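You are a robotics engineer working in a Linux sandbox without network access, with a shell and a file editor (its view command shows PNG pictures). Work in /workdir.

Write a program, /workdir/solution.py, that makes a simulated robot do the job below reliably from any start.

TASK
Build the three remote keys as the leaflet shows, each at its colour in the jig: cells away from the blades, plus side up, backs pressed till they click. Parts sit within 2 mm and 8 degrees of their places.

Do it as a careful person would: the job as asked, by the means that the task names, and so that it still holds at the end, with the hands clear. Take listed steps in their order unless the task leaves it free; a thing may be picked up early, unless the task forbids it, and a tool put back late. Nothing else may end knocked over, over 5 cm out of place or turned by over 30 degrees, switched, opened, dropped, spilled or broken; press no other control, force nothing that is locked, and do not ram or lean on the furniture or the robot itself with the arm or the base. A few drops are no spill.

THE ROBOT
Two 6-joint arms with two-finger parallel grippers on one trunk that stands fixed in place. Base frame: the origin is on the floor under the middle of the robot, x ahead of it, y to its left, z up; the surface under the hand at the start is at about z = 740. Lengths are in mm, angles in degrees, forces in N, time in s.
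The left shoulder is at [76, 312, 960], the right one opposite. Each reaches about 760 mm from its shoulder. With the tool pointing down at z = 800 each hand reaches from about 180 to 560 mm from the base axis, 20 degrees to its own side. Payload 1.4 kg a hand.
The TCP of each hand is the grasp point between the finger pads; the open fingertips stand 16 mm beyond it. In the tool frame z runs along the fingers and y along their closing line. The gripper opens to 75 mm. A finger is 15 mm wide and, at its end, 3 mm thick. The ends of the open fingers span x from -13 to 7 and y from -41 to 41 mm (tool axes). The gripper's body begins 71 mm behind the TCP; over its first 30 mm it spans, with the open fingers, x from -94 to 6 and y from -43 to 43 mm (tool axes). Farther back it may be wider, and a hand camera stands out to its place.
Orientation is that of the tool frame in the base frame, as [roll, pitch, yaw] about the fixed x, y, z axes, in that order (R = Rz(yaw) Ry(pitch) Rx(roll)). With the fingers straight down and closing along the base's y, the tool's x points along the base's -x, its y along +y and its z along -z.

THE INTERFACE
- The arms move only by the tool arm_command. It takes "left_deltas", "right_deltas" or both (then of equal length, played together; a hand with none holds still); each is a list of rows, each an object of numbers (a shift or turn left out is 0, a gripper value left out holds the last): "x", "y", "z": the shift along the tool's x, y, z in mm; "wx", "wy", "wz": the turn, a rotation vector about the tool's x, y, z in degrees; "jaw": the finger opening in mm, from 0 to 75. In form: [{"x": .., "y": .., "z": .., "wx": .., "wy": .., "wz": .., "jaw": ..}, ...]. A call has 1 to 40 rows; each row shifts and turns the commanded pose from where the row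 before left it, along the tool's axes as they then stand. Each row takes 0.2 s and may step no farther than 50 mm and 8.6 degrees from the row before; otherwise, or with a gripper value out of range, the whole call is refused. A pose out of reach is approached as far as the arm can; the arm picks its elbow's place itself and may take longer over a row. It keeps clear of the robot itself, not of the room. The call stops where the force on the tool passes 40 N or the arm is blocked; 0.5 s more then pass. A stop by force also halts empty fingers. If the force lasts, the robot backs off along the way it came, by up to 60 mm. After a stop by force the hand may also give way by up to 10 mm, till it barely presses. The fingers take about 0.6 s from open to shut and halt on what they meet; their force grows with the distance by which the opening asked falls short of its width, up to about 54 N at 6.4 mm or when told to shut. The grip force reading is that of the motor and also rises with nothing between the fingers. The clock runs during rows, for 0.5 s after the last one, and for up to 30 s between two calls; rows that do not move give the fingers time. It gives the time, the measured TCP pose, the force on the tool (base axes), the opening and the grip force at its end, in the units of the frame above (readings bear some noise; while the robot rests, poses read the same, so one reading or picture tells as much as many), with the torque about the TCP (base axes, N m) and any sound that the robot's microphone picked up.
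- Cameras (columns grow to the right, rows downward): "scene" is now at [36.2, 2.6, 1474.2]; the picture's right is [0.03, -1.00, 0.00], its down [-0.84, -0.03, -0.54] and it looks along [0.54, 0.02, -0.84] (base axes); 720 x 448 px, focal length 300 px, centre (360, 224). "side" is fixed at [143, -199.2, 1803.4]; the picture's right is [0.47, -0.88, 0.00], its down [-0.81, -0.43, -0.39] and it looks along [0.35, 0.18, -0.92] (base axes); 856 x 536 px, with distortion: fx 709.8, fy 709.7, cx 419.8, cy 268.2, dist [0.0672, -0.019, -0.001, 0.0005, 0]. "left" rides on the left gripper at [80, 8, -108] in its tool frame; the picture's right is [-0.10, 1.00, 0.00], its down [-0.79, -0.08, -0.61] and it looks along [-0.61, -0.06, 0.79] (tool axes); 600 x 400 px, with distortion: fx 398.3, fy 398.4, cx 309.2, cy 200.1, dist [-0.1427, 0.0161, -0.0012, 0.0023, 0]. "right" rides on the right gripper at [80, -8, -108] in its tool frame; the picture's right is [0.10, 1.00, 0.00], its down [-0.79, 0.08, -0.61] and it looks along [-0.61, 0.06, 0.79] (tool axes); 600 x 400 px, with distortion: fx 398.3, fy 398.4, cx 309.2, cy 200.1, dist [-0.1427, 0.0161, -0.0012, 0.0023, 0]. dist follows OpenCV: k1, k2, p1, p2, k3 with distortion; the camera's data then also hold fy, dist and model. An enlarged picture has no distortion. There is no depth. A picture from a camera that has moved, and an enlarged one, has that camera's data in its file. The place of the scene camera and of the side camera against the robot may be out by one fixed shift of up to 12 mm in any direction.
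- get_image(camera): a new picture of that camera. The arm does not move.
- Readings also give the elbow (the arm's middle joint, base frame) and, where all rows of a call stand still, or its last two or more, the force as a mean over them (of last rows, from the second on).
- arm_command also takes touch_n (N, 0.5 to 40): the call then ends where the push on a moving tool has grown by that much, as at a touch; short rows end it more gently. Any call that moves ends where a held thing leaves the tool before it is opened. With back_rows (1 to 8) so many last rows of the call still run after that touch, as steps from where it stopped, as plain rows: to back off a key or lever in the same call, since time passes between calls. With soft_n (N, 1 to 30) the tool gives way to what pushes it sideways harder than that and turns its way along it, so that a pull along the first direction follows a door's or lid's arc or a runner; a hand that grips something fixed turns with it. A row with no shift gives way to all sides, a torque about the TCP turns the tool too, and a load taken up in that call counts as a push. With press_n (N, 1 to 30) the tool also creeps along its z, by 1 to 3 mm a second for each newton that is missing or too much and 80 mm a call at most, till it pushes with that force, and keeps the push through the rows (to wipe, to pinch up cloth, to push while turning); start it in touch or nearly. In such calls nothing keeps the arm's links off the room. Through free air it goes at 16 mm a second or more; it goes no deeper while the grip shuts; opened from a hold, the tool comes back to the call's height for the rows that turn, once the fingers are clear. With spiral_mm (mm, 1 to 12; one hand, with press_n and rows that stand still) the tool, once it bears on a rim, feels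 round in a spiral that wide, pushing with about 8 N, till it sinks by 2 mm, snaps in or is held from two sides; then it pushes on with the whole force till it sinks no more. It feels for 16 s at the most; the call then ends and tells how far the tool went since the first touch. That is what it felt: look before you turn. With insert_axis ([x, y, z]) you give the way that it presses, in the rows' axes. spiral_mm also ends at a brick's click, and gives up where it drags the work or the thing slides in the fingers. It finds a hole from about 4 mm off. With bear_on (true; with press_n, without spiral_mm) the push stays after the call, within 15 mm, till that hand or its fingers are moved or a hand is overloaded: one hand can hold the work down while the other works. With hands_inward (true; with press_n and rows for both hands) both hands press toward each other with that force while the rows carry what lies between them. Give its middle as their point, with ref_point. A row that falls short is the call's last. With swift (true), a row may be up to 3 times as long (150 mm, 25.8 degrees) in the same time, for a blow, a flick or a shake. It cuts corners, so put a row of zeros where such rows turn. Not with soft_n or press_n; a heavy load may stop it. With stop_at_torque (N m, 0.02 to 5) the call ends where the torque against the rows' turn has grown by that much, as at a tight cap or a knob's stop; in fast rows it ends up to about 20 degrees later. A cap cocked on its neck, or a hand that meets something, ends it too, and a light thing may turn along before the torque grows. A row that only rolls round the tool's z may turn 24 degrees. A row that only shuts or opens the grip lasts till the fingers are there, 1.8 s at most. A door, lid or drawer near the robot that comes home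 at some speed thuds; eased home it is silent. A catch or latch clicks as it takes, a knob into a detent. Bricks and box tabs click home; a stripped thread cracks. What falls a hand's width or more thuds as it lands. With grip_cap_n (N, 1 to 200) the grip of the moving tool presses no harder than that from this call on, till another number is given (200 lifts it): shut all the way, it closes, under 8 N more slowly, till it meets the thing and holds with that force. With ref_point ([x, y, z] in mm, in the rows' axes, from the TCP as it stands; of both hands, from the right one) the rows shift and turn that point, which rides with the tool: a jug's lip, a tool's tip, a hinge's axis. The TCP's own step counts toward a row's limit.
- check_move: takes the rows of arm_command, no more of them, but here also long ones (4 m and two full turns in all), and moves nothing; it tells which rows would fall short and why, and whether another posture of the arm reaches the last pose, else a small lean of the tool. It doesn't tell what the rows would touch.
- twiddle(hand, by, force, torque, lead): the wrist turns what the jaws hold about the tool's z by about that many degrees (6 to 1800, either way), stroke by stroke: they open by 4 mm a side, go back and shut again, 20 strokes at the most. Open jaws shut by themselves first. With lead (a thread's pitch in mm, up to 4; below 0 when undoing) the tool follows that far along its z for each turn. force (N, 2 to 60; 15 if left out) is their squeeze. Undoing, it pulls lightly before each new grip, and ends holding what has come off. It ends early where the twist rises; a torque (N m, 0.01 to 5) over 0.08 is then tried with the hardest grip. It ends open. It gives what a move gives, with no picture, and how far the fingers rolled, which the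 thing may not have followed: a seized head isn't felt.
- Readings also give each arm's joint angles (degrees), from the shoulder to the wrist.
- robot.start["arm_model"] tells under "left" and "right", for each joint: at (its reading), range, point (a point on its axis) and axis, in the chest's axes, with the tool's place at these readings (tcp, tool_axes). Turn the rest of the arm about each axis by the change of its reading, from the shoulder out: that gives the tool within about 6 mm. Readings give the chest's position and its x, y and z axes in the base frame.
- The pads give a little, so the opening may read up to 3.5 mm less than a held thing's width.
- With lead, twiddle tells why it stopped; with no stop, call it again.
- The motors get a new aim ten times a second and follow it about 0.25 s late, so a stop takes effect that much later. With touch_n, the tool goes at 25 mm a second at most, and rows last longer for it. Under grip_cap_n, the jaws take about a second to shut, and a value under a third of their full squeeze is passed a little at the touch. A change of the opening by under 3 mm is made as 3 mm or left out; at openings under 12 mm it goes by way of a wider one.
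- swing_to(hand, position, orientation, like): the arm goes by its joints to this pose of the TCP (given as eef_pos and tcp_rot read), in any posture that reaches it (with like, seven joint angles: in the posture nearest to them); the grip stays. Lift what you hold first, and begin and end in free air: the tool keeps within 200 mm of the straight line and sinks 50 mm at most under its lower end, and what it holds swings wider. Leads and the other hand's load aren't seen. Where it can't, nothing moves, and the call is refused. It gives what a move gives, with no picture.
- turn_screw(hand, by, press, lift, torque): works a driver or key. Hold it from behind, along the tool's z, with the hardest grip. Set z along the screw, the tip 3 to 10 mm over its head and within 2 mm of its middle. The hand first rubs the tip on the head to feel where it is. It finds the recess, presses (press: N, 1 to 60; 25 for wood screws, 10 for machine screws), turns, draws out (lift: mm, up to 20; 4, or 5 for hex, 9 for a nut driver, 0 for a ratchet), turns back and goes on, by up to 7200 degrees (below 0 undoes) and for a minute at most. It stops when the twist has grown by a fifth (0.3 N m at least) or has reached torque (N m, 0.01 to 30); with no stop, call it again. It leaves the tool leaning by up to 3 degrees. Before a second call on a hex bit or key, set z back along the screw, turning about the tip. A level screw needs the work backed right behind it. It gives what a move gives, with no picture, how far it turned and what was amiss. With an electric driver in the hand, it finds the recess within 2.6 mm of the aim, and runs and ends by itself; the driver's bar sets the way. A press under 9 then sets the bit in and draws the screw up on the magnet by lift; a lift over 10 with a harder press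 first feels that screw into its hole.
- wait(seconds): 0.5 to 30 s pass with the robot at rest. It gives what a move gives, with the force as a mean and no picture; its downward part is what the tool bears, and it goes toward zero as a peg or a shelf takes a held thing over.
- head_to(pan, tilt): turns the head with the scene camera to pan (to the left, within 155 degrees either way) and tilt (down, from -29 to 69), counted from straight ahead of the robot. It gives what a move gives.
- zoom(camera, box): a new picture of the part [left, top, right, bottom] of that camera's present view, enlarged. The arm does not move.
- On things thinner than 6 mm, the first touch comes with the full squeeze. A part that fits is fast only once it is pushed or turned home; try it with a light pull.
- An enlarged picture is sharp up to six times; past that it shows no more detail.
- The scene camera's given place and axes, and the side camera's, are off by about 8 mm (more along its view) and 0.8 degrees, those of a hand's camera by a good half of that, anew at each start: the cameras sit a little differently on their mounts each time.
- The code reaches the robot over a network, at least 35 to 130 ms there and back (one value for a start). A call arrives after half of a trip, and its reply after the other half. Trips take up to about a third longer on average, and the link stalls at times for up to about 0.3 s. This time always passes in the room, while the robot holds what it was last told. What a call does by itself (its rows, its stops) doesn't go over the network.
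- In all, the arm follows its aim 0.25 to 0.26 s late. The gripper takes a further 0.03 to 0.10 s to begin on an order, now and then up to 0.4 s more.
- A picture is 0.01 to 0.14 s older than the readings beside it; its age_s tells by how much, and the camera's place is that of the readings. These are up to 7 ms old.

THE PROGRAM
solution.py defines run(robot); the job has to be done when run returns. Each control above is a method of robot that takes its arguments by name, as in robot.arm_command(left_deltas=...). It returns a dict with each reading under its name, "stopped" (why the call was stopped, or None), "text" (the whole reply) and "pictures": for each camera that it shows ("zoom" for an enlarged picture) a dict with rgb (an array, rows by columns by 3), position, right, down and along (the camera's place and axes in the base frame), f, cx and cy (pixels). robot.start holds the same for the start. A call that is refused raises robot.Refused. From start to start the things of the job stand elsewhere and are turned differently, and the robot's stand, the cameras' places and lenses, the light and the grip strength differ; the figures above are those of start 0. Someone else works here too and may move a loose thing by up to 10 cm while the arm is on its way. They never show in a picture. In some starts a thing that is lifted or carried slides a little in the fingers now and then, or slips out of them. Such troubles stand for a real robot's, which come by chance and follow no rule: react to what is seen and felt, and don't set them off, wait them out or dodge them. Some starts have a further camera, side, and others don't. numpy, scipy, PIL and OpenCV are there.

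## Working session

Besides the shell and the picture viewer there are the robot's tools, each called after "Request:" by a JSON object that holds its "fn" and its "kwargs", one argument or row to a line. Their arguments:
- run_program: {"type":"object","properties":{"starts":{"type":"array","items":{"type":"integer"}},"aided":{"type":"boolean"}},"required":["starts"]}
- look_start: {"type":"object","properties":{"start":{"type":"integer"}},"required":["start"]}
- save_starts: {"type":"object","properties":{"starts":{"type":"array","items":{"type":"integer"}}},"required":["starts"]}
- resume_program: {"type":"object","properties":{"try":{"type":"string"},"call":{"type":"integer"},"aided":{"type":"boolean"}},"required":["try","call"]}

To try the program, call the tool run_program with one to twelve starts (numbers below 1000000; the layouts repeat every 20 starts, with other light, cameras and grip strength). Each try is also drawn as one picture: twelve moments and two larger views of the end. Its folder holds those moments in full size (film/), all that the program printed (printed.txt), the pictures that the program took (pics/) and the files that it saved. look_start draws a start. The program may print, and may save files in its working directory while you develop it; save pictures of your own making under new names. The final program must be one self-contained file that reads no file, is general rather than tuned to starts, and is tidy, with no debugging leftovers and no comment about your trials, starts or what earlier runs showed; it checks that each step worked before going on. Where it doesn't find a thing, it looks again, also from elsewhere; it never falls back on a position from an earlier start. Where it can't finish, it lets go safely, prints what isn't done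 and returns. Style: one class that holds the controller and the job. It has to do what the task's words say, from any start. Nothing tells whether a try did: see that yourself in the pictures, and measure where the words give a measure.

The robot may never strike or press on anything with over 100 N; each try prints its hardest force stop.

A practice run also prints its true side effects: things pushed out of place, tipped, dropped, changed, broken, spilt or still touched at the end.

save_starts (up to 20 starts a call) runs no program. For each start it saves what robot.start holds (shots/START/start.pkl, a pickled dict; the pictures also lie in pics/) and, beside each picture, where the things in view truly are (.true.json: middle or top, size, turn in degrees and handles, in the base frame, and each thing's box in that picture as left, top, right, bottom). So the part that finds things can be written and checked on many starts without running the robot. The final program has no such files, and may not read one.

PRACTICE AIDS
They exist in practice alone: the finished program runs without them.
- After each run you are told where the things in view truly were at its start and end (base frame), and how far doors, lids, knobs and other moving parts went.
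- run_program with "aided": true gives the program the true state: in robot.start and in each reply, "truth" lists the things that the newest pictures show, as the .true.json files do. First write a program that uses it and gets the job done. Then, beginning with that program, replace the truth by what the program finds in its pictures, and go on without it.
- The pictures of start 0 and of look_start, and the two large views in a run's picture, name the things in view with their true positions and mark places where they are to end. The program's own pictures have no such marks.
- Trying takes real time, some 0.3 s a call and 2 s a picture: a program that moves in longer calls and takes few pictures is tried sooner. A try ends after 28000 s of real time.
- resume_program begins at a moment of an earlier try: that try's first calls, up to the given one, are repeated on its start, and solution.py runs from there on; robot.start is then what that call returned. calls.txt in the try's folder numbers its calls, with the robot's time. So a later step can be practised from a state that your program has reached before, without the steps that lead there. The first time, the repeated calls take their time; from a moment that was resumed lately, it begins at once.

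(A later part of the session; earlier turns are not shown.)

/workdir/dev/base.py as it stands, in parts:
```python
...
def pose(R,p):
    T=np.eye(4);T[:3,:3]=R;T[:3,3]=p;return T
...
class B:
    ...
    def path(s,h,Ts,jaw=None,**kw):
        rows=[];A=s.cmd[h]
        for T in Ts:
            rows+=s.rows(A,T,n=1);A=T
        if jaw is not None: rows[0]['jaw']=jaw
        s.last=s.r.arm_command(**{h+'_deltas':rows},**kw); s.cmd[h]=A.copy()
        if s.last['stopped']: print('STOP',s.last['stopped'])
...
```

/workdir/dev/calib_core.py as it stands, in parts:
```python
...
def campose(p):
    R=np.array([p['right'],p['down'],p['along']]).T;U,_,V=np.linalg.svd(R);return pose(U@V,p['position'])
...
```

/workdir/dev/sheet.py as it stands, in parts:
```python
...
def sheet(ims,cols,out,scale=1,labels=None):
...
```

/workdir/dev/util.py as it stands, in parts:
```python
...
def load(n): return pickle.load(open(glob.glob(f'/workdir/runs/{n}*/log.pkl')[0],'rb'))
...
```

View /workdir/view/a.png

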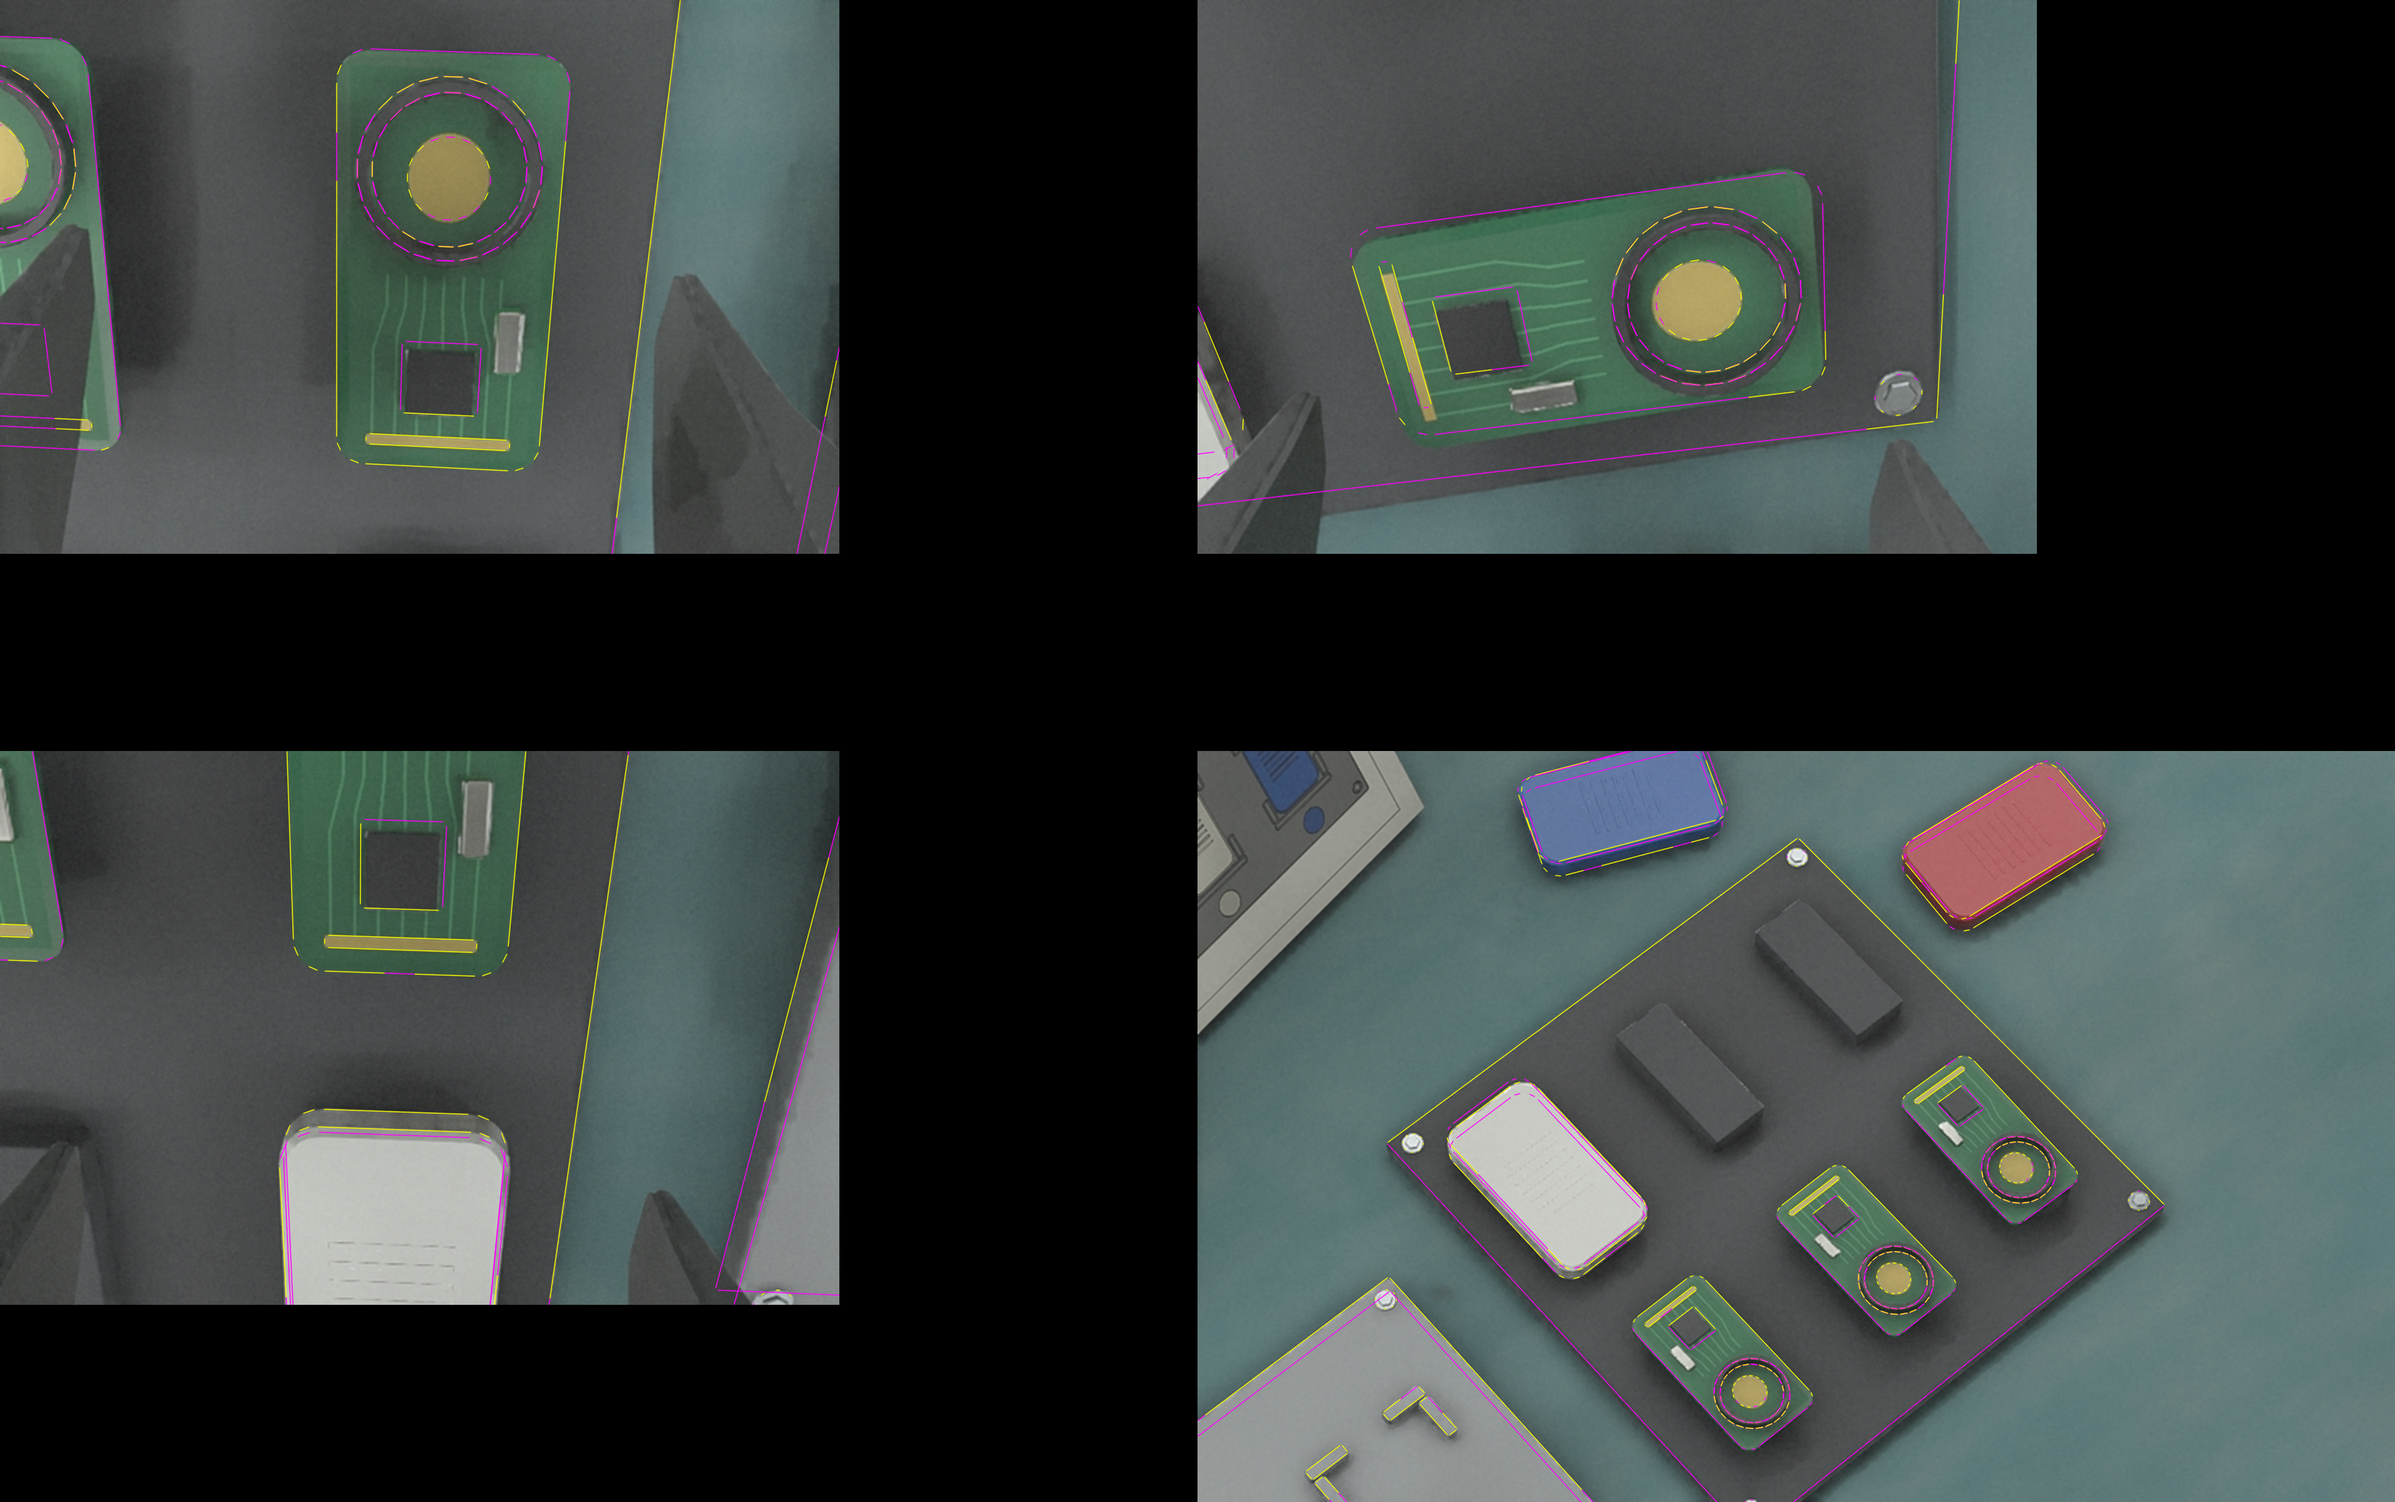

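```bash
cd /workdir; python3 - <<'EOF'
import sys;sys.path.insert(0,'/workdir/dev')
from calib_core import *
L=load('008')
for i in (1,4,7,10): print(L[i]['read']['right_opening'],L[i]['f'],L[i]['cx'],L[i]['cy'])
T=pose(Rot.from_euler('xyz',L[1]['read']['right_tcp_rot'],degrees=True).as_matrix(),L[1]['read']['right_eef_pos']);print(np.linalg.inv(T)@campose(L[1]))
T=pose(Rot.from_euler('xyz',L[2]['read']['left_tcp_rot'],degrees=True).as_matrix(),L[2]['read']['left_eef_pos']);np.set_printoptions(precision=4);print(np.linalg.inv(T)@campose(L[2]))
def crop(p,x,y,w=130,h=200,s=4):
    im=cv2.resize(gam(p['rgb'][y:y+h,x:x+w,::-1],.5),None,fx=s,fy=s,interpolation=cv2.INTER_CUBIC)
    for a in range(0,w,10):
        for b in range(0,h,10): im[b*s:b*s+2,a*s:a*s+2]=(0,255,255) if a%50 or b%50 else (0,0,255)
    return im
sheet([crop(L[4],100,130),crop(L[4],380,150),crop(L[10],240,140)],3,'view/a.png')
EOF
```

```text
74.9 758.9 320.1 258.2
40.0 758.9 320.1 258.2
20.2 758.9 320.1 258.2
0.0 758.9 320.1 258.2
[[   0.1    -0.79   -0.61   79.32]
 [   1.      0.08    0.06   -6.31]
 [  -0.     -0.61    0.79 -108.35]
 [   0.      0.      0.      1.  ]]
[[  -0.0968   -0.7865   -0.6099   79.9389]
 [   0.9953   -0.077    -0.0587    7.9104]
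 [  -0.0008   -0.6127    0.7903 -107.7287]
 [   0.        0.        0.        1.    ]]
```

View /workdir/view/a.png

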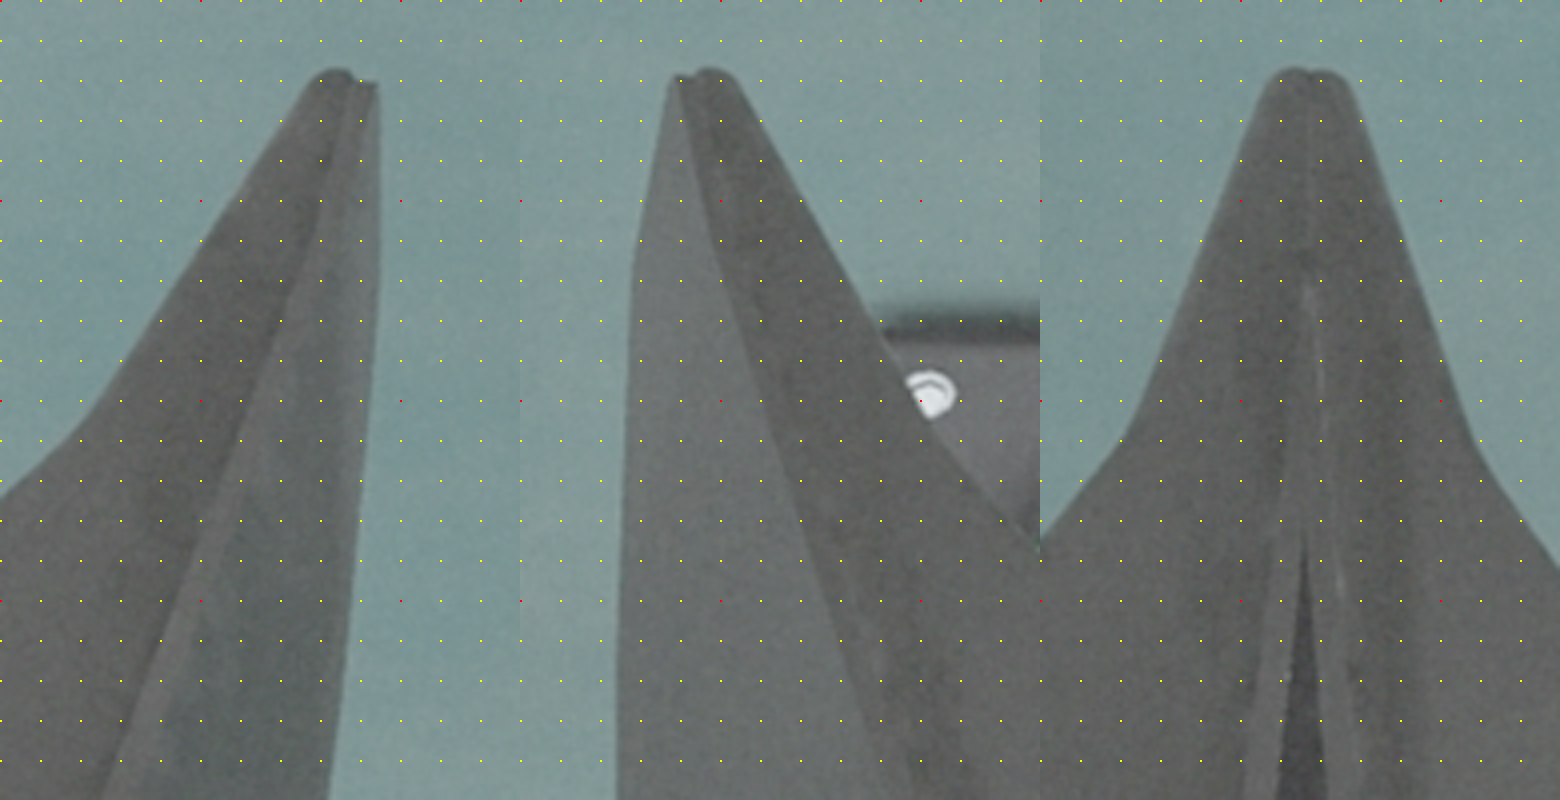

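```bash
cd /workdir && ls && ls dev runs && cat dev/kin.py && cat dev/base.py
```

```text
dev
pics
runs
shots
solution.py
start0
view
dev:
base.py
calib1.pkl
calib1.py
calib2.py
calib_core.py
e1.py
e2.py
e3.py
e4.py
e5.py
e6.py
kin.py
kin0.py
sheet.py
t.py
util.py

runs:
002_start12
003_start1
004_start1
005_start1
006_start1
007_start1
008_start1
import numpy as np
from scipy.spatial.transform import Rotation as Rot
def rx(a): c,s=np.cos(np.radians(a)),np.sin(np.radians(a)); return np.array([[1,0,0],[0,c,-s],[0,s,c]])
def ry(a): c,s=np.cos(np.radians(a)),np.sin(np.radians(a)); return np.array([[c,0,s],[0,1,0],[-s,0,c]])
def rz(a): c,s=np.cos(np.radians(a)),np.sin(np.radians(a)); return np.array([[c,-s,0],[s,c,0],[0,0,1]])
SG={'right':1,'left':-1}
LIM=np.array([[-148,173],[-88,118],[2,175],[-88,88],[2,178],[-118,118]])
def fk(h,q):
    g=SG[h]; R=rz(g*q[0]); p=np.array([60,-300*g,960.])+R@[20,0,0]
    R=R@ry(q[1]); p=p+R@[0,0,264]
    R=R@ry(q[2]); p=p+R@[-60,0,245]
    R=R@ry(q[3]); p=p+R@[0,0,74]
    R=R@rx(g*q[4])@ry(q[5])@rx(-90*g)
    T=np.eye(4);T[:3,:3]=R;T[:3,3]=p+R@[44,0,166.3];return T
def ik(h,T):
    g=SG[h];R=T[:3,:3];W=T[:3,3]-R@[44,0,166.3]-[60,-300*g,960]
    a=np.degrees(np.arctan2(W[1],W[0]));M=rz(-a)@R;z=M[:,2]
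    pitch=np.degrees(np.arctan2(z[0],z[2]))%360
    q5=np.degrees(np.arccos(np.clip(g*z[1],-1,1)))
    N=(ry(pitch)@rx(g*q5)).T@M@rx(90*g);q6=np.degrees(np.arctan2(N[0,2],N[0,0]))
    r=np.hypot(W[0],W[1])-20-74*np.sin(np.radians(pitch));v=W[2]-74*np.cos(np.radians(pitch))
    l=np.hypot(60,245);c=(r*r+v*v-264**2-l*l)/(2*264*l)
    if abs(c)>1:return None
    e=np.arccos(c);q2=np.degrees(np.arctan2(r,v)-np.arctan2(l*np.sin(e),264+l*np.cos(e)));q3=np.degrees(e+np.arctan2(60,245))
    return np.array([g*a,q2,q3,pitch-q2-q3,q5,q6])
import numpy as np, cv2, pickle, json, time
from scipy.spatial.transform import Rotation as Rot
np.set_printoptions(precision=2,suppress=True,linewidth=170)
def pose(R,p):
    T=np.eye(4);T[:3,:3]=R;T[:3,3]=p;return T
def down(yaw=0,tilt=0,roll=0):
    return Rot.from_euler('ZYX',[yaw,-tilt,roll],degrees=True).as_matrix()@np.diag([-1.,1,-1])
class B:
    def __init__(s,robot):
        s.r=robot; s.last=robot.start; s.cmd={h:s.meas(h) for h in('left','right')}; s.log=[]; s.n=0
    def meas(s,h):
        return pose(Rot.from_euler('xyz',s.last[h+'_tcp_rot'],degrees=True).as_matrix(),s.last[h+'_eef_pos'])
    def rows(s,A,Bp,step=30,turn=6,n=None):
        rv=Rot.from_matrix(A[:3,:3].T@Bp[:3,:3]).as_rotvec(degrees=True); d=Bp[:3,3]-A[:3,3]
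        n=n or max(1,int(np.ceil(max(np.linalg.norm(d)/step,np.linalg.norm(rv)/turn))))
        out=[];R=A[:3,:3]
        for i in range(n):
            t=R.T@d/n; w=rv/n
            out.append(dict(x=float(t[0]),y=float(t[1]),z=float(t[2]),wx=float(w[0]),wy=float(w[1]),wz=float(w[2])))
            R=R@Rot.from_rotvec(w,degrees=True).as_matrix()
        return out
    def go(s,h,T,jaw=None,step=30,turn=6,n=None,hold=0,tag='',**kw):
        rows=s.rows(s.cmd[h],T,step,turn,n)+[{'x':0}]*hold
        if jaw is not None: rows[0]['jaw']=jaw
        s.last=s.r.arm_command(**{h+'_deltas':rows},**kw); s.cmd[h]=T.copy()
        s.show(h,tag)
        if s.last['stopped']: print('STOP',s.last['stopped'])
        return s.last
    def show(s,h,tag=''):
        M=s.meas(h);T=s.cmd[h]
        print(tag,h[0],'t',s.last['time'],'pos',M[:3,3],'err',M[:3,3]-T[:3,3],'rot',Rot.from_matrix(M[:3,:3]@T[:3,:3].T).as_rotvec(degrees=True),'F',s.last[h+'_ft_force'],'q',s.last[h+'_joint angles'],'o',s.last[h+'_opening'],s.last[h+'_gripper_force'])
    def shift(s,h,d,**kw):
        T=s.cmd[h].copy();T[:3,3]+=d;return s.go(h,T,**kw)
    def pic(s,cam,box=None,tag=''):
        r=s.r.zoom(camera=cam,box=[float(b) for b in box]) if box is not None else s.r.get_image(camera=cam)
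        p=dict(r['pictures']['zoom' if box is not None else cam]); p['cam']=cam;p['box']=box;p['tag']=tag;p['truth']=r.get('truth')
        p['read']={k:v for k,v in s.last.items() if k not in('pictures','truth','arm_model')}; p['cmd']={k:v.copy() for k,v in s.cmd.items()}
        s.log.append(p); return p
    def save(s):
        pickle.dump(s.log,open('log.pkl','wb'))
    def q(s,h):
        return np.delete(s.last[h+'_joint angles'],2)
    def qfine(s,h):
        # joint angles refined with the tcp position
        q=s.q(h).astype(float);p=np.array(s.last[h+'_eef_pos']);J=np.array([(fk(h,q+0.01*e)[:3,3]-fk(h,q)[:3,3])/0.01 for e in np.eye(6)]).T
        return q+J.T@np.linalg.solve(J@J.T+np.eye(3)*(0.1/0.03)**2,p-fk(h,q)[:3,3])
    def path(s,h,Ts,jaw=None,**kw):
        rows=[];A=s.cmd[h]
        for T in Ts:
            rows+=s.rows(A,T,n=1);A=T
        if jaw is not None: rows[0]['jaw']=jaw
        s.last=s.r.arm_command(**{h+'_deltas':rows},**kw); s.cmd[h]=A.copy()
        if s.last['stopped']: print('STOP',s.last['stopped'])
    def jgo(s,h,T,jaw=None):
        q0=ik(h,s.cmd[h]);q1=ik(h,T);n=int(np.ceil(max(np.abs(q1-q0).sum()/8,np.linalg.norm(T[:3,3]-s.cmd[h][:3,3])/30,1)))
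        Ts=[fk(h,q0+(q1-q0)*(i+1)/n) for i in range(n)]
        for i in range(0,n,40): s.path(h,Ts[i:i+40],jaw)
    def box(s,p,P,zoom):
        u=proj(p,np.array([P],float))[0];H,W=p['rgb'].shape[:2];w=W/zoom/2;hh=H/zoom/2
        u=np.clip(u,[w,hh],[W-w,H-hh]);return [u[0]-w,u[1]-hh,u[0]+w,u[1]+hh]
def proj(p,P):
    R=np.array([p['right'],p['down'],p['along']]);X=(P-p['position'])@R.T;x=X[:,:2]/X[:,2:]
    if 'dist' in p:
        k1,k2,p1,p2,k3=p['dist'];r2=(x**2).sum(1);a,b=x.T;f=1+k1*r2+k2*r2**2+k3*r2**3
        x=np.c_[a*f+2*p1*a*b+p2*(r2+2*a*a),b*f+p1*(r2+2*b*b)+2*p2*a*b]
    return x*[p['f'],p.get('fy',p['f'])]+[p['cx'],p['cy']]
```

```bash
cd /workdir && cat dev/util.py dev/sheet.py dev/calib_core.py
```

```text
import sys;sys.path.insert(0,'/workdir/dev')
import glob
from kin import *
from base import *
from sheet import sheet,gam
def load(n): return pickle.load(open(glob.glob(f'/workdir/runs/{n}*/log.pkl')[0],'rb'))
def ortho(p,c,z,w,h,res=4,yaw=0,grid=10):
    # x up, y left
    u,v=np.meshgrid((np.arange(w*res)+.5)/res-w/2,(np.arange(h*res)+.5)/res-h/2)
    P=np.c_[-v.ravel(),-u.ravel(),0*u.ravel()]@rz(yaw).T+[c[0],c[1],z]
    m=(proj(p,P)-0.5).reshape(h*res,w*res,2).astype(np.float32)
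    im=gam(cv2.remap(p['rgb'][:,:,::-1].copy(),m[...,0],m[...,1],cv2.INTER_CUBIC))
    if grid:
        for a in np.arange(-(w//2//grid)*grid,w/2,grid):
            for b in np.arange(-(h//2//grid)*grid,h/2,grid):
                x,y=int((a+w/2)*res),int((b+h/2)*res); im[y:y+2,x:x+2]=(0,255,255) if a and b else (0,0,255)
    return im
def plot(series,w=600,h=300,title='',dots=False):
    im=np.full((h,w,3),255,np.uint8);xs=np.concatenate([s[0] for s in series]);ys=np.concatenate([s[1] for s in series])
    x0,x1,y0,y1=xs.min(),xs.max()+1e-9,ys.min(),ys.max()+1e-9;cols=[(200,0,0),(0,0,220),(0,150,0),(0,150,200),(150,0,150),(0,0,0)]
    f=lambda x,y:np.c_[45+(x-x0)/(x1-x0)*(w-55),h-20-(y-y0)/(y1-y0)*(h-45)].astype(np.int32)
    for t in np.linspace(0,1,5):
        y=y0+t*(y1-y0);p=f(np.array([x0]),np.array([y]))[0];cv2.line(im,(45,p[1]),(w,p[1]),(220,220,220));cv2.putText(im,f'{y:.2f}',(0,p[1]+4),0,.4,(0,0,0))
        x=x0+t*(x1-x0);p=f(np.array([x]),np.array([y0]))[0];cv2.putText(im,f'{x:.1f}',(p[0]-20,h-4),0,.4,(0,0,0))
    for s,c in zip(series,cols*5):
        P=f(np.array(s[0],float),np.array(s[1],float))
        if not dots: cv2.polylines(im,[P],False,c)
        for p in P:cv2.circle(im,tuple(p),2,c,-1)
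    cv2.putText(im,title,(60,15),0,.5,(0,0,0));return im
import pickle,sys,cv2,numpy as np,glob
def sheet(ims,cols,out,scale=1,labels=None):
    H=max(i.shape[0] for i in ims);W=max(i.shape[1] for i in ims);o=[]
    for k,i in enumerate(ims):
        c=np.zeros((H,W,3),np.uint8);c[:i.shape[0],:i.shape[1]]=i
        if scale!=1:c=cv2.resize(c,None,fx=scale,fy=scale,interpolation=cv2.INTER_AREA if scale<1 else cv2.INTER_CUBIC)
        if labels: cv2.putText(c,str(labels[k]),(4,16),0,0.5,(0,255,255),1)
        o.append(c)
    while len(o)%cols:o.append(o[0]*0)
    cv2.imwrite(out,np.vstack([np.hstack(o[i:i+cols]) for i in range(0,len(o),cols)]))
def gam(im,g=0.7): return (255*(im/255.)**g).astype(np.uint8)
if __name__=='__main__':
    L=pickle.load(open(glob.glob(f'runs/{sys.argv[1]}*/log.pkl')[0],'rb'))
    idx=eval(sys.argv[2]);cols=int(sys.argv[3]);sc=float(sys.argv[4]) if len(sys.argv)>4 else 1
    sheet([gam(L[i]['rgb'][:,:,::-1]) for i in idx],cols,'view/a.png',sc,[f"{i} {L[i]['tag']}" for i in idx])
# parametric models + bundle adjustment, for measuring the dimensions
import sys;sys.path.insert(0,'/workdir/dev')
from util import *
from scipy.optimize import least_squares
LUM=np.array([1,1,1.])/3**.5
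CH={'red':[1,-.5,-.5],'blue':[-.7,-.3,1],'white':[1,1,1],'green':[-.4,1,-.6],'gold':[.9,.3,-.6],'light':[1,1,1],'dark':[-1,-1,-1],'grey':[1,-.2,-.2],'tray':[.3,-1,-1],'redl':[1,.3,.3],'bluel':[.3,.5,1],'whitel':[1,1,1],'ring':[-.3,-1,-.3]}
def rr(L,W,r,z,c,cx=0,cy=0,n=(8,5,2),side=None,inw=False,tag=''):
    out=[]
    for k,(a,b,m) in enumerate(((L,W,n[1]),(W,L,n[0]),(L,W,n[1]),(W,L,n[0]))):
        R=rz(90*k);ln=b-2*r-(1 if r==0 else 0)
        for i in range(m): out.append((R@[a/2,ln*((i+.5)/m-.5),0],R@[0,ln/m/2,0],R@[1,0,0]))
        for i in range(n[2] if r else 0):
            t=90*(i+.5)/n[2];o=rz(t)@[1,0,0];out.append((R@(np.array([a/2-r,b/2-r,0])+r*o),R@rz(t)@[0,r*.15,0],R@o))
    return [(p+[cx,cy,z],t,-o if inw else o,c,side,tag) for p,t,o in out]
def circ(r,z,c,cx=0,cy=0,n=16,side=None,inw=False,tag=''):
    return [(rz(360*i/n)@[r,0,0]+[cx,cy,z],rz(360*i/n)@[0,r*.1,0],rz(360*i/n)@[-1 if inw else 1,0,0],c,side,tag) for i in range(n)]
def pack(E):
    return dict(P=np.array([e[0] for e in E],float),T=np.array([e[1] for e in E],float),O=np.array([e[2] for e in E],float),C=np.array([np.array(CH[e[3]])/np.linalg.norm(CH[e[3]]) for e in E]),S=np.array([e[4] or 0 for e in E]),tag=np.array([e[5] for e in E]))
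def projc(p,X):
    x=X[:,:2]/X[:,2:]
    if 'dist' in p:
        k1,k2,p1,p2,k3=p['dist'];r2=(x**2).sum(1);a,b=x.T;f=1+k1*r2+k2*r2**2+k3*r2**3
        x=np.c_[a*f+2*p1*a*b+p2*(r2+2*a*a),b*f+p1*(r2+2*b*b)+2*p2*a*b]
    return x*[p['f'],p.get('fy',p['f'])]+[p['cx'],p['cy']]
def campose(p):
    R=np.array([p['right'],p['down'],p['along']]).T;U,_,V=np.linalg.svd(R);return pose(U@V,p['position'])
def ap(M,P): return P@M[:3,:3].T+M[:3,3]
def meas(p,M,E,r,off=0.5):
    if 'img' not in p: p['img']=cv2.GaussianBlur(p['rgb'].astype(np.float32),(0,0),.7)
    X=ap(M,E['P']);u=projc(p,X);t=projc(p,ap(M,E['P']+E['T']))-u;o=projc(p,ap(M,E['P']+.1*E['O']))-u
    n=np.c_[t[:,1],-t[:,0]];n/=np.linalg.norm(n,axis=1)[:,None];n*=np.sign((n*o).sum(1))[:,None]
    H,W=p['img'].shape[:2];ok=(u>r+2).all(1)&(u<[W-r-2,H-r-2]).all(1)&(X[:,2]>10)
    facing=-((E['O']@M[:3,:3].T)*X).sum(1)/np.linalg.norm(X,axis=1)
    ok&=(E['S']==0)|(E['S']*facing>0.05)
    s=np.arange(-r-1,r+1.01,.5);g=u[:,None,None]+s[None,:,None,None]*n[:,None,None]+np.linspace(-.8,.8,5)[None,None,:,None]*t[:,None,None]-off
    g=g.reshape(len(u),-1,2).astype(np.float32)
    v=cv2.remap(p['img'],g[...,0],g[...,1],cv2.INTER_LINEAR).reshape(len(u),len(s),5,3).mean(2)
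    v=(v*E['C'][:,None]).sum(2);d=(v[:,:-2]-v[:,2:]);s=s[1:-1]
    k=np.clip((d*np.exp(-.5*(s/r)**2)).argmax(1),1,len(s)-2);i=np.arange(len(u));a,b,c=d[i,k-1],d[i,k],d[i,k+1]
    e=s[k]+.5*np.clip(.5*(a-c)/np.minimum(a-2*b+c,-1e-6),-1,1)
    ok&=(b>3)&(b>=a)&(b>=c)
    return ok,u+e[:,None]*n,n,b
def dT(x): return pose(Rot.from_rotvec(x[3:],degrees=True).as_matrix(),x[:3])
def draw(p,items,sc=2):
    im=cv2.resize(gam(p['rgb'][:,:,::-1]),None,fx=sc,fy=sc,interpolation=cv2.INTER_CUBIC)
    for M,E,ok in items:
        a=projc(p,ap(M,E['P']-E['T']))*sc;b=projc(p,ap(M,E['P']+E['T']))*sc
        for x,y,k in zip(a,b,ok):
            if np.abs(x).max()<5000: cv2.line(im,tuple(((x-.5)*16).astype(int)),tuple(((y-.5)*16).astype(int)),(0,255,255) if k else (255,0,255),1,cv2.LINE_AA,4)
    return im
```

View /workdir/start0/pics/000_scene.png

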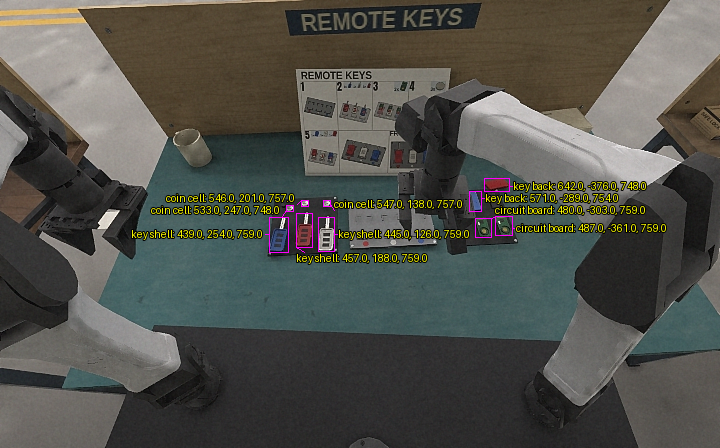

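```bash
cd /workdir && python3 dev/sheet.py 004 "[10,12,14,16,18,20,22,24,26]" 3 && cat dev/calib2.py | head -80
```

```text
from calib_core import *
from scipy.sparse import lil_matrix
L=load('004')
S=dict(pitch=75,dotx=-52,dotr=8,jL=141,jW=235,jx=7,jsx=6.4,jsr=3.5,jsz=1.1,bz=3.1,bw=3.8,bix=37.1,biy=22.1,bl=15.4,bsx=26.3,bfy=16.3,bfl=15.2,bnl=47.9,gx=-14,rz0=3,
  tL=188,tW=188,tL2=188,tW2=188,
  sL=68,sW=38,sr=7,siL=62,siW=32,sir=4,sh=8,sf=2,pL=10.5,pW=18,pp=16,pc=0,
  oL=61,oW=31,orr=4,oz=3,ringx=-14,ro=12.5,ri=10.7,rz=7,gr=5.7,stx=26,stW=22,stL=2,chx=16,chs=10,chz=4,
  kL=68,kW=38,kr=7,kz=8,kL2=66,kW2=36,cr=10,cz=3)
def models(S):
    g=type('g',(),S);M={}
    E=[]
    for y,c in ((g.pitch,'red'),(0,'white'),(-g.pitch,'blue')):
        E+=circ(g.dotr,0,c,g.dotx,y,tag='dot')
        for s in(1,-1):
            for x in (g.bsx,-g.bsx): E+=rr(g.bl,g.bw,0,g.bz,'light',x,y+s*g.biy,(2,1,0),tag='br')
            E+=rr(g.bw,g.bfl,0,g.bz,'light',g.bix,y+s*g.bfy,(1,2,0),tag='br')
        E+=rr(g.bw,g.bnl,0,g.bz,'light',-g.bix,y,(1,5,0),tag='br')
    E+=rr(g.jL,g.jW,0,-.5,'grey',g.jx,0,(14,24,0),side=-1,tag='out')
    E+=rr(g.jL,g.jW,0,-12,'grey',g.jx,0,(14,24,0),side=1,tag='low')
    for a in(1,-1):
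        for b in(1,-1):E+=circ(g.jsr,g.jsz,'light',g.jx+a*(g.jL/2-g.jsx),b*(g.jW/2-g.jsx),8,tag='screw')
    M['jig']=pack(E)
    for nm,l,w in(('trayl',g.tL,g.tW),('trayr',g.tL2,g.tW2)):
        E=rr(l,w,0,-.5,'tray',0,0,(18,18,0),side=-1,tag='out')
        for a in(1,-1):
            for b in(1,-1):E+=circ(g.jsr,g.jsz,'light',a*(l/2-g.jsx),b*(w/2-g.jsx),8,tag='screw')
        M[nm]=pack(E)
    for c in('red','white','blue'):
        E=rr(g.sL,g.sW,g.sr,g.sh,c,side=-1,tag='rim')+rr(g.sL,g.sW,g.sr,0,c,side=1,tag='low')+rr(g.sL,g.sW,g.sr,g.sh,c+'l',side=1,tag='crease')+rr(g.siL,g.siW,g.sir,g.sh,c+'l',inw=True,tag='in')
        for i in(-1,0,1):E+=rr(g.pL,g.pW,0,g.sf,c,g.pc+i*g.pp,0,(2,3,0),inw=True,tag='pad')
        M['shell'+c]=pack(E)
        M['back'+c]=pack(rr(g.kL,g.kW,g.kr,g.kz,c,side=-1,tag='rim')+rr(g.kL,g.kW,g.kr,0,c,side=1,tag='low')+rr(g.kL2,g.kW2,g.kr-1,9,c+'l',side=1,tag='crease'))
    M['board']=pack(rr(g.oL,g.oW,g.orr,g.oz,'green',side=-1,tag='rim')+circ(g.gr,g.oz,'gold',g.gx,tag='gold')+rr(g.stL,g.stW,0,g.oz,'gold',g.stx,0,(1,4,0),tag='strip')+circ(g.ro,g.rz,'ring',g.ringx,n=24,side=-1,tag='ro')+circ(g.ri,g.rz,'ring',g.ringx,n=24,side=-1,inw=True,tag='ri')+circ(g.ro,g.rz0,'ring',g.ringx,n=24,side=1,tag='ro0')+circ(g.ri,g.rz0,'ring',g.ringx,n=24,side=1,inw=True,tag='ri0')+rr(g.chs,g.chs,0,g.chz,'ring',g.chx,0,(2,2,0),side=-1,tag='chip'))
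    M['cell']=pack(circ(g.cr,g.cz,'light',n=24,side=-1))
    return M
def P(x,y,z,yaw=0):return pose(rz(yaw),[x,y,z])
def shell(x,y,a): return P(x,y,755,a)@P(-20,0,0)
B=[['jig',P(497.8,-14,752),None],['trayl',P(522.7,231.1,746),None],['trayr',P(522.7,-258.9,746),None],['shellred',shell(489,237,3),1],['shellwhite',shell(493,167,0),1],['shellblue',shell(489,297,1),1],
 ['board',P(478,-195,755),1],['board',P(478,-259,755),1],['board',P(481,-319,755,-2),1],['backwhite',P(568,-195,749),1],['backred',P(568,-407,740,84),1],['backblue',P(668,-314,740,67),1],['cell',P(572,281,746),1],['cell',P(575,240,746),1]]
groups=[[1,2,3,4],[6,7,8,9]]+[[i,i+1] for i in (10,12,16,18,22)]
skip={6:[3]}
def shiftsearch(p,C,Ms,R=90):
    img=cv2.GaussianBlur(p['rgb'].astype(np.float32),(0,0),2.5);gx=cv2.Sobel(img,-1,1,0)/8;gy=cv2.Sobel(img,-1,0,1)/8
    sc=np.zeros((R+1,R+1));H,W=img.shape[:2];d=np.arange(-R,R+1,2)
    for nm,T,_ in B:
        E=Ms[nm];M=np.linalg.inv(C)@T;X=ap(M,E['P']);u=projc(p,X);o=projc(p,ap(M,E['P']+.1*E['O']))-u;o/=np.linalg.norm(o,axis=1)[:,None]
        f=-((E['O']@M[:3,:3].T)*X).sum(1);ok=(X[:,2]>20)&(np.abs(X[:,:2]/X[:,2:])<1.1).all(1)&(E['S']*f>=0)&(u>0).all(1)&(u<[W,H]).all(1)
        for a,n,c in zip(u[ok],o[ok],E['C'][ok]):
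            ys=np.clip(int(a[1])+d,0,H-1);xs=np.clip(int(a[0])+d,0,W-1);sc+=np.tanh(-(gx[np.ix_(ys,xs)]*n[0]+gy[np.ix_(ys,xs)]*n[1])@c/3)
    i,j=np.unravel_index(sc.argmax(),sc.shape);return C@dT(np.degrees([0,0,0,d[i]/p['f'],-d[j]/p['f'],0]))
Ms=models(S);C=[]
for g in groups:
    p=L[g[1] if len(g)>2 else g[0]];C.append(shiftsearch(p,campose(p),Ms))
keys=list(S);B0=[b[1].copy() for b in B]
def step(r,shape,bodies):
    global S,C
    Ms=models(S);obs=[]
    for gi,g in enumerate(groups):
        for k in g:
            for bi,(nm,T,_) in enumerate(B):
                if bi in skip.get(gi,[]):continue
                M=np.linalg.inv(C[gi])@T
                if M[2,3]<20 or np.abs(M[:2,3]/M[2,3]).max()>1.3:continue
                ok,u,n,w=meas(L[k],M,Ms[nm],r)
                if ok.any():obs.append((gi,k,bi,ok,u[ok],n[ok],np.minimum(w[ok]/12,1)))
    nc,nb=len(C),len(B)
    def res(x,Ms):
        return [((projc(L[k],ap(np.linalg.inv(C[gi]@dT(x[6*gi:6*gi+6]))@B[bi][1]@dT(x[6*(nc+bi):6*(nc+bi)+6]),Ms[B[bi][0]]['P'][ok]))-u)*n).sum(1) for gi,k,bi,ok,u,n,w in obs]
    N=6*(nc+nb);r0=np.concatenate(res(np.zeros(N),Ms));J=np.zeros((len(r0),N+len(keys)))
    gi_=np.concatenate([[o[0]]*len(o[4]) for o in obs]);bi_=np.concatenate([[o[2]]*len(o[4]) for o in obs]);w=np.concatenate([o[6] for o in obs])
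    for j in range(6):
        x=np.zeros(N);x[j:6*nc:6]=1e-3;J[np.arange(len(r0)),6*gi_+j]=(np.concatenate(res(x,Ms))-r0)/1e-3
        x=np.zeros(N);x[6*nc+j::6]=1e-3;J[np.arange(len(r0)),6*(nc+bi_)+j]=(np.concatenate(res(x,Ms))-r0)/1e-3
    if shape:
        for j,k in enumerate(keys):J[:,N+j]=(np.concatenate(res(np.zeros(N),models({**S,k:S[k]+1e-3})))-r0)/1e-3
    H=np.zeros(N+len(keys));g0=H.copy();H[:6*nc]=1e-3;H[N:]=.3
    for bi,(nm,T,tr) in enumerate(B):
        D=np.linalg.inv(B0[bi])@T;e=np.r_[D[:3,3],Rot.from_matrix(D[:3,:3]).as_rotvec(degrees=True)]
        sg=np.array([.2,.2,.01,.003,.003,.5] if tr else [30,30,.01,.003,.003,5])
        if not bodies and tr: sg=sg*.05
```

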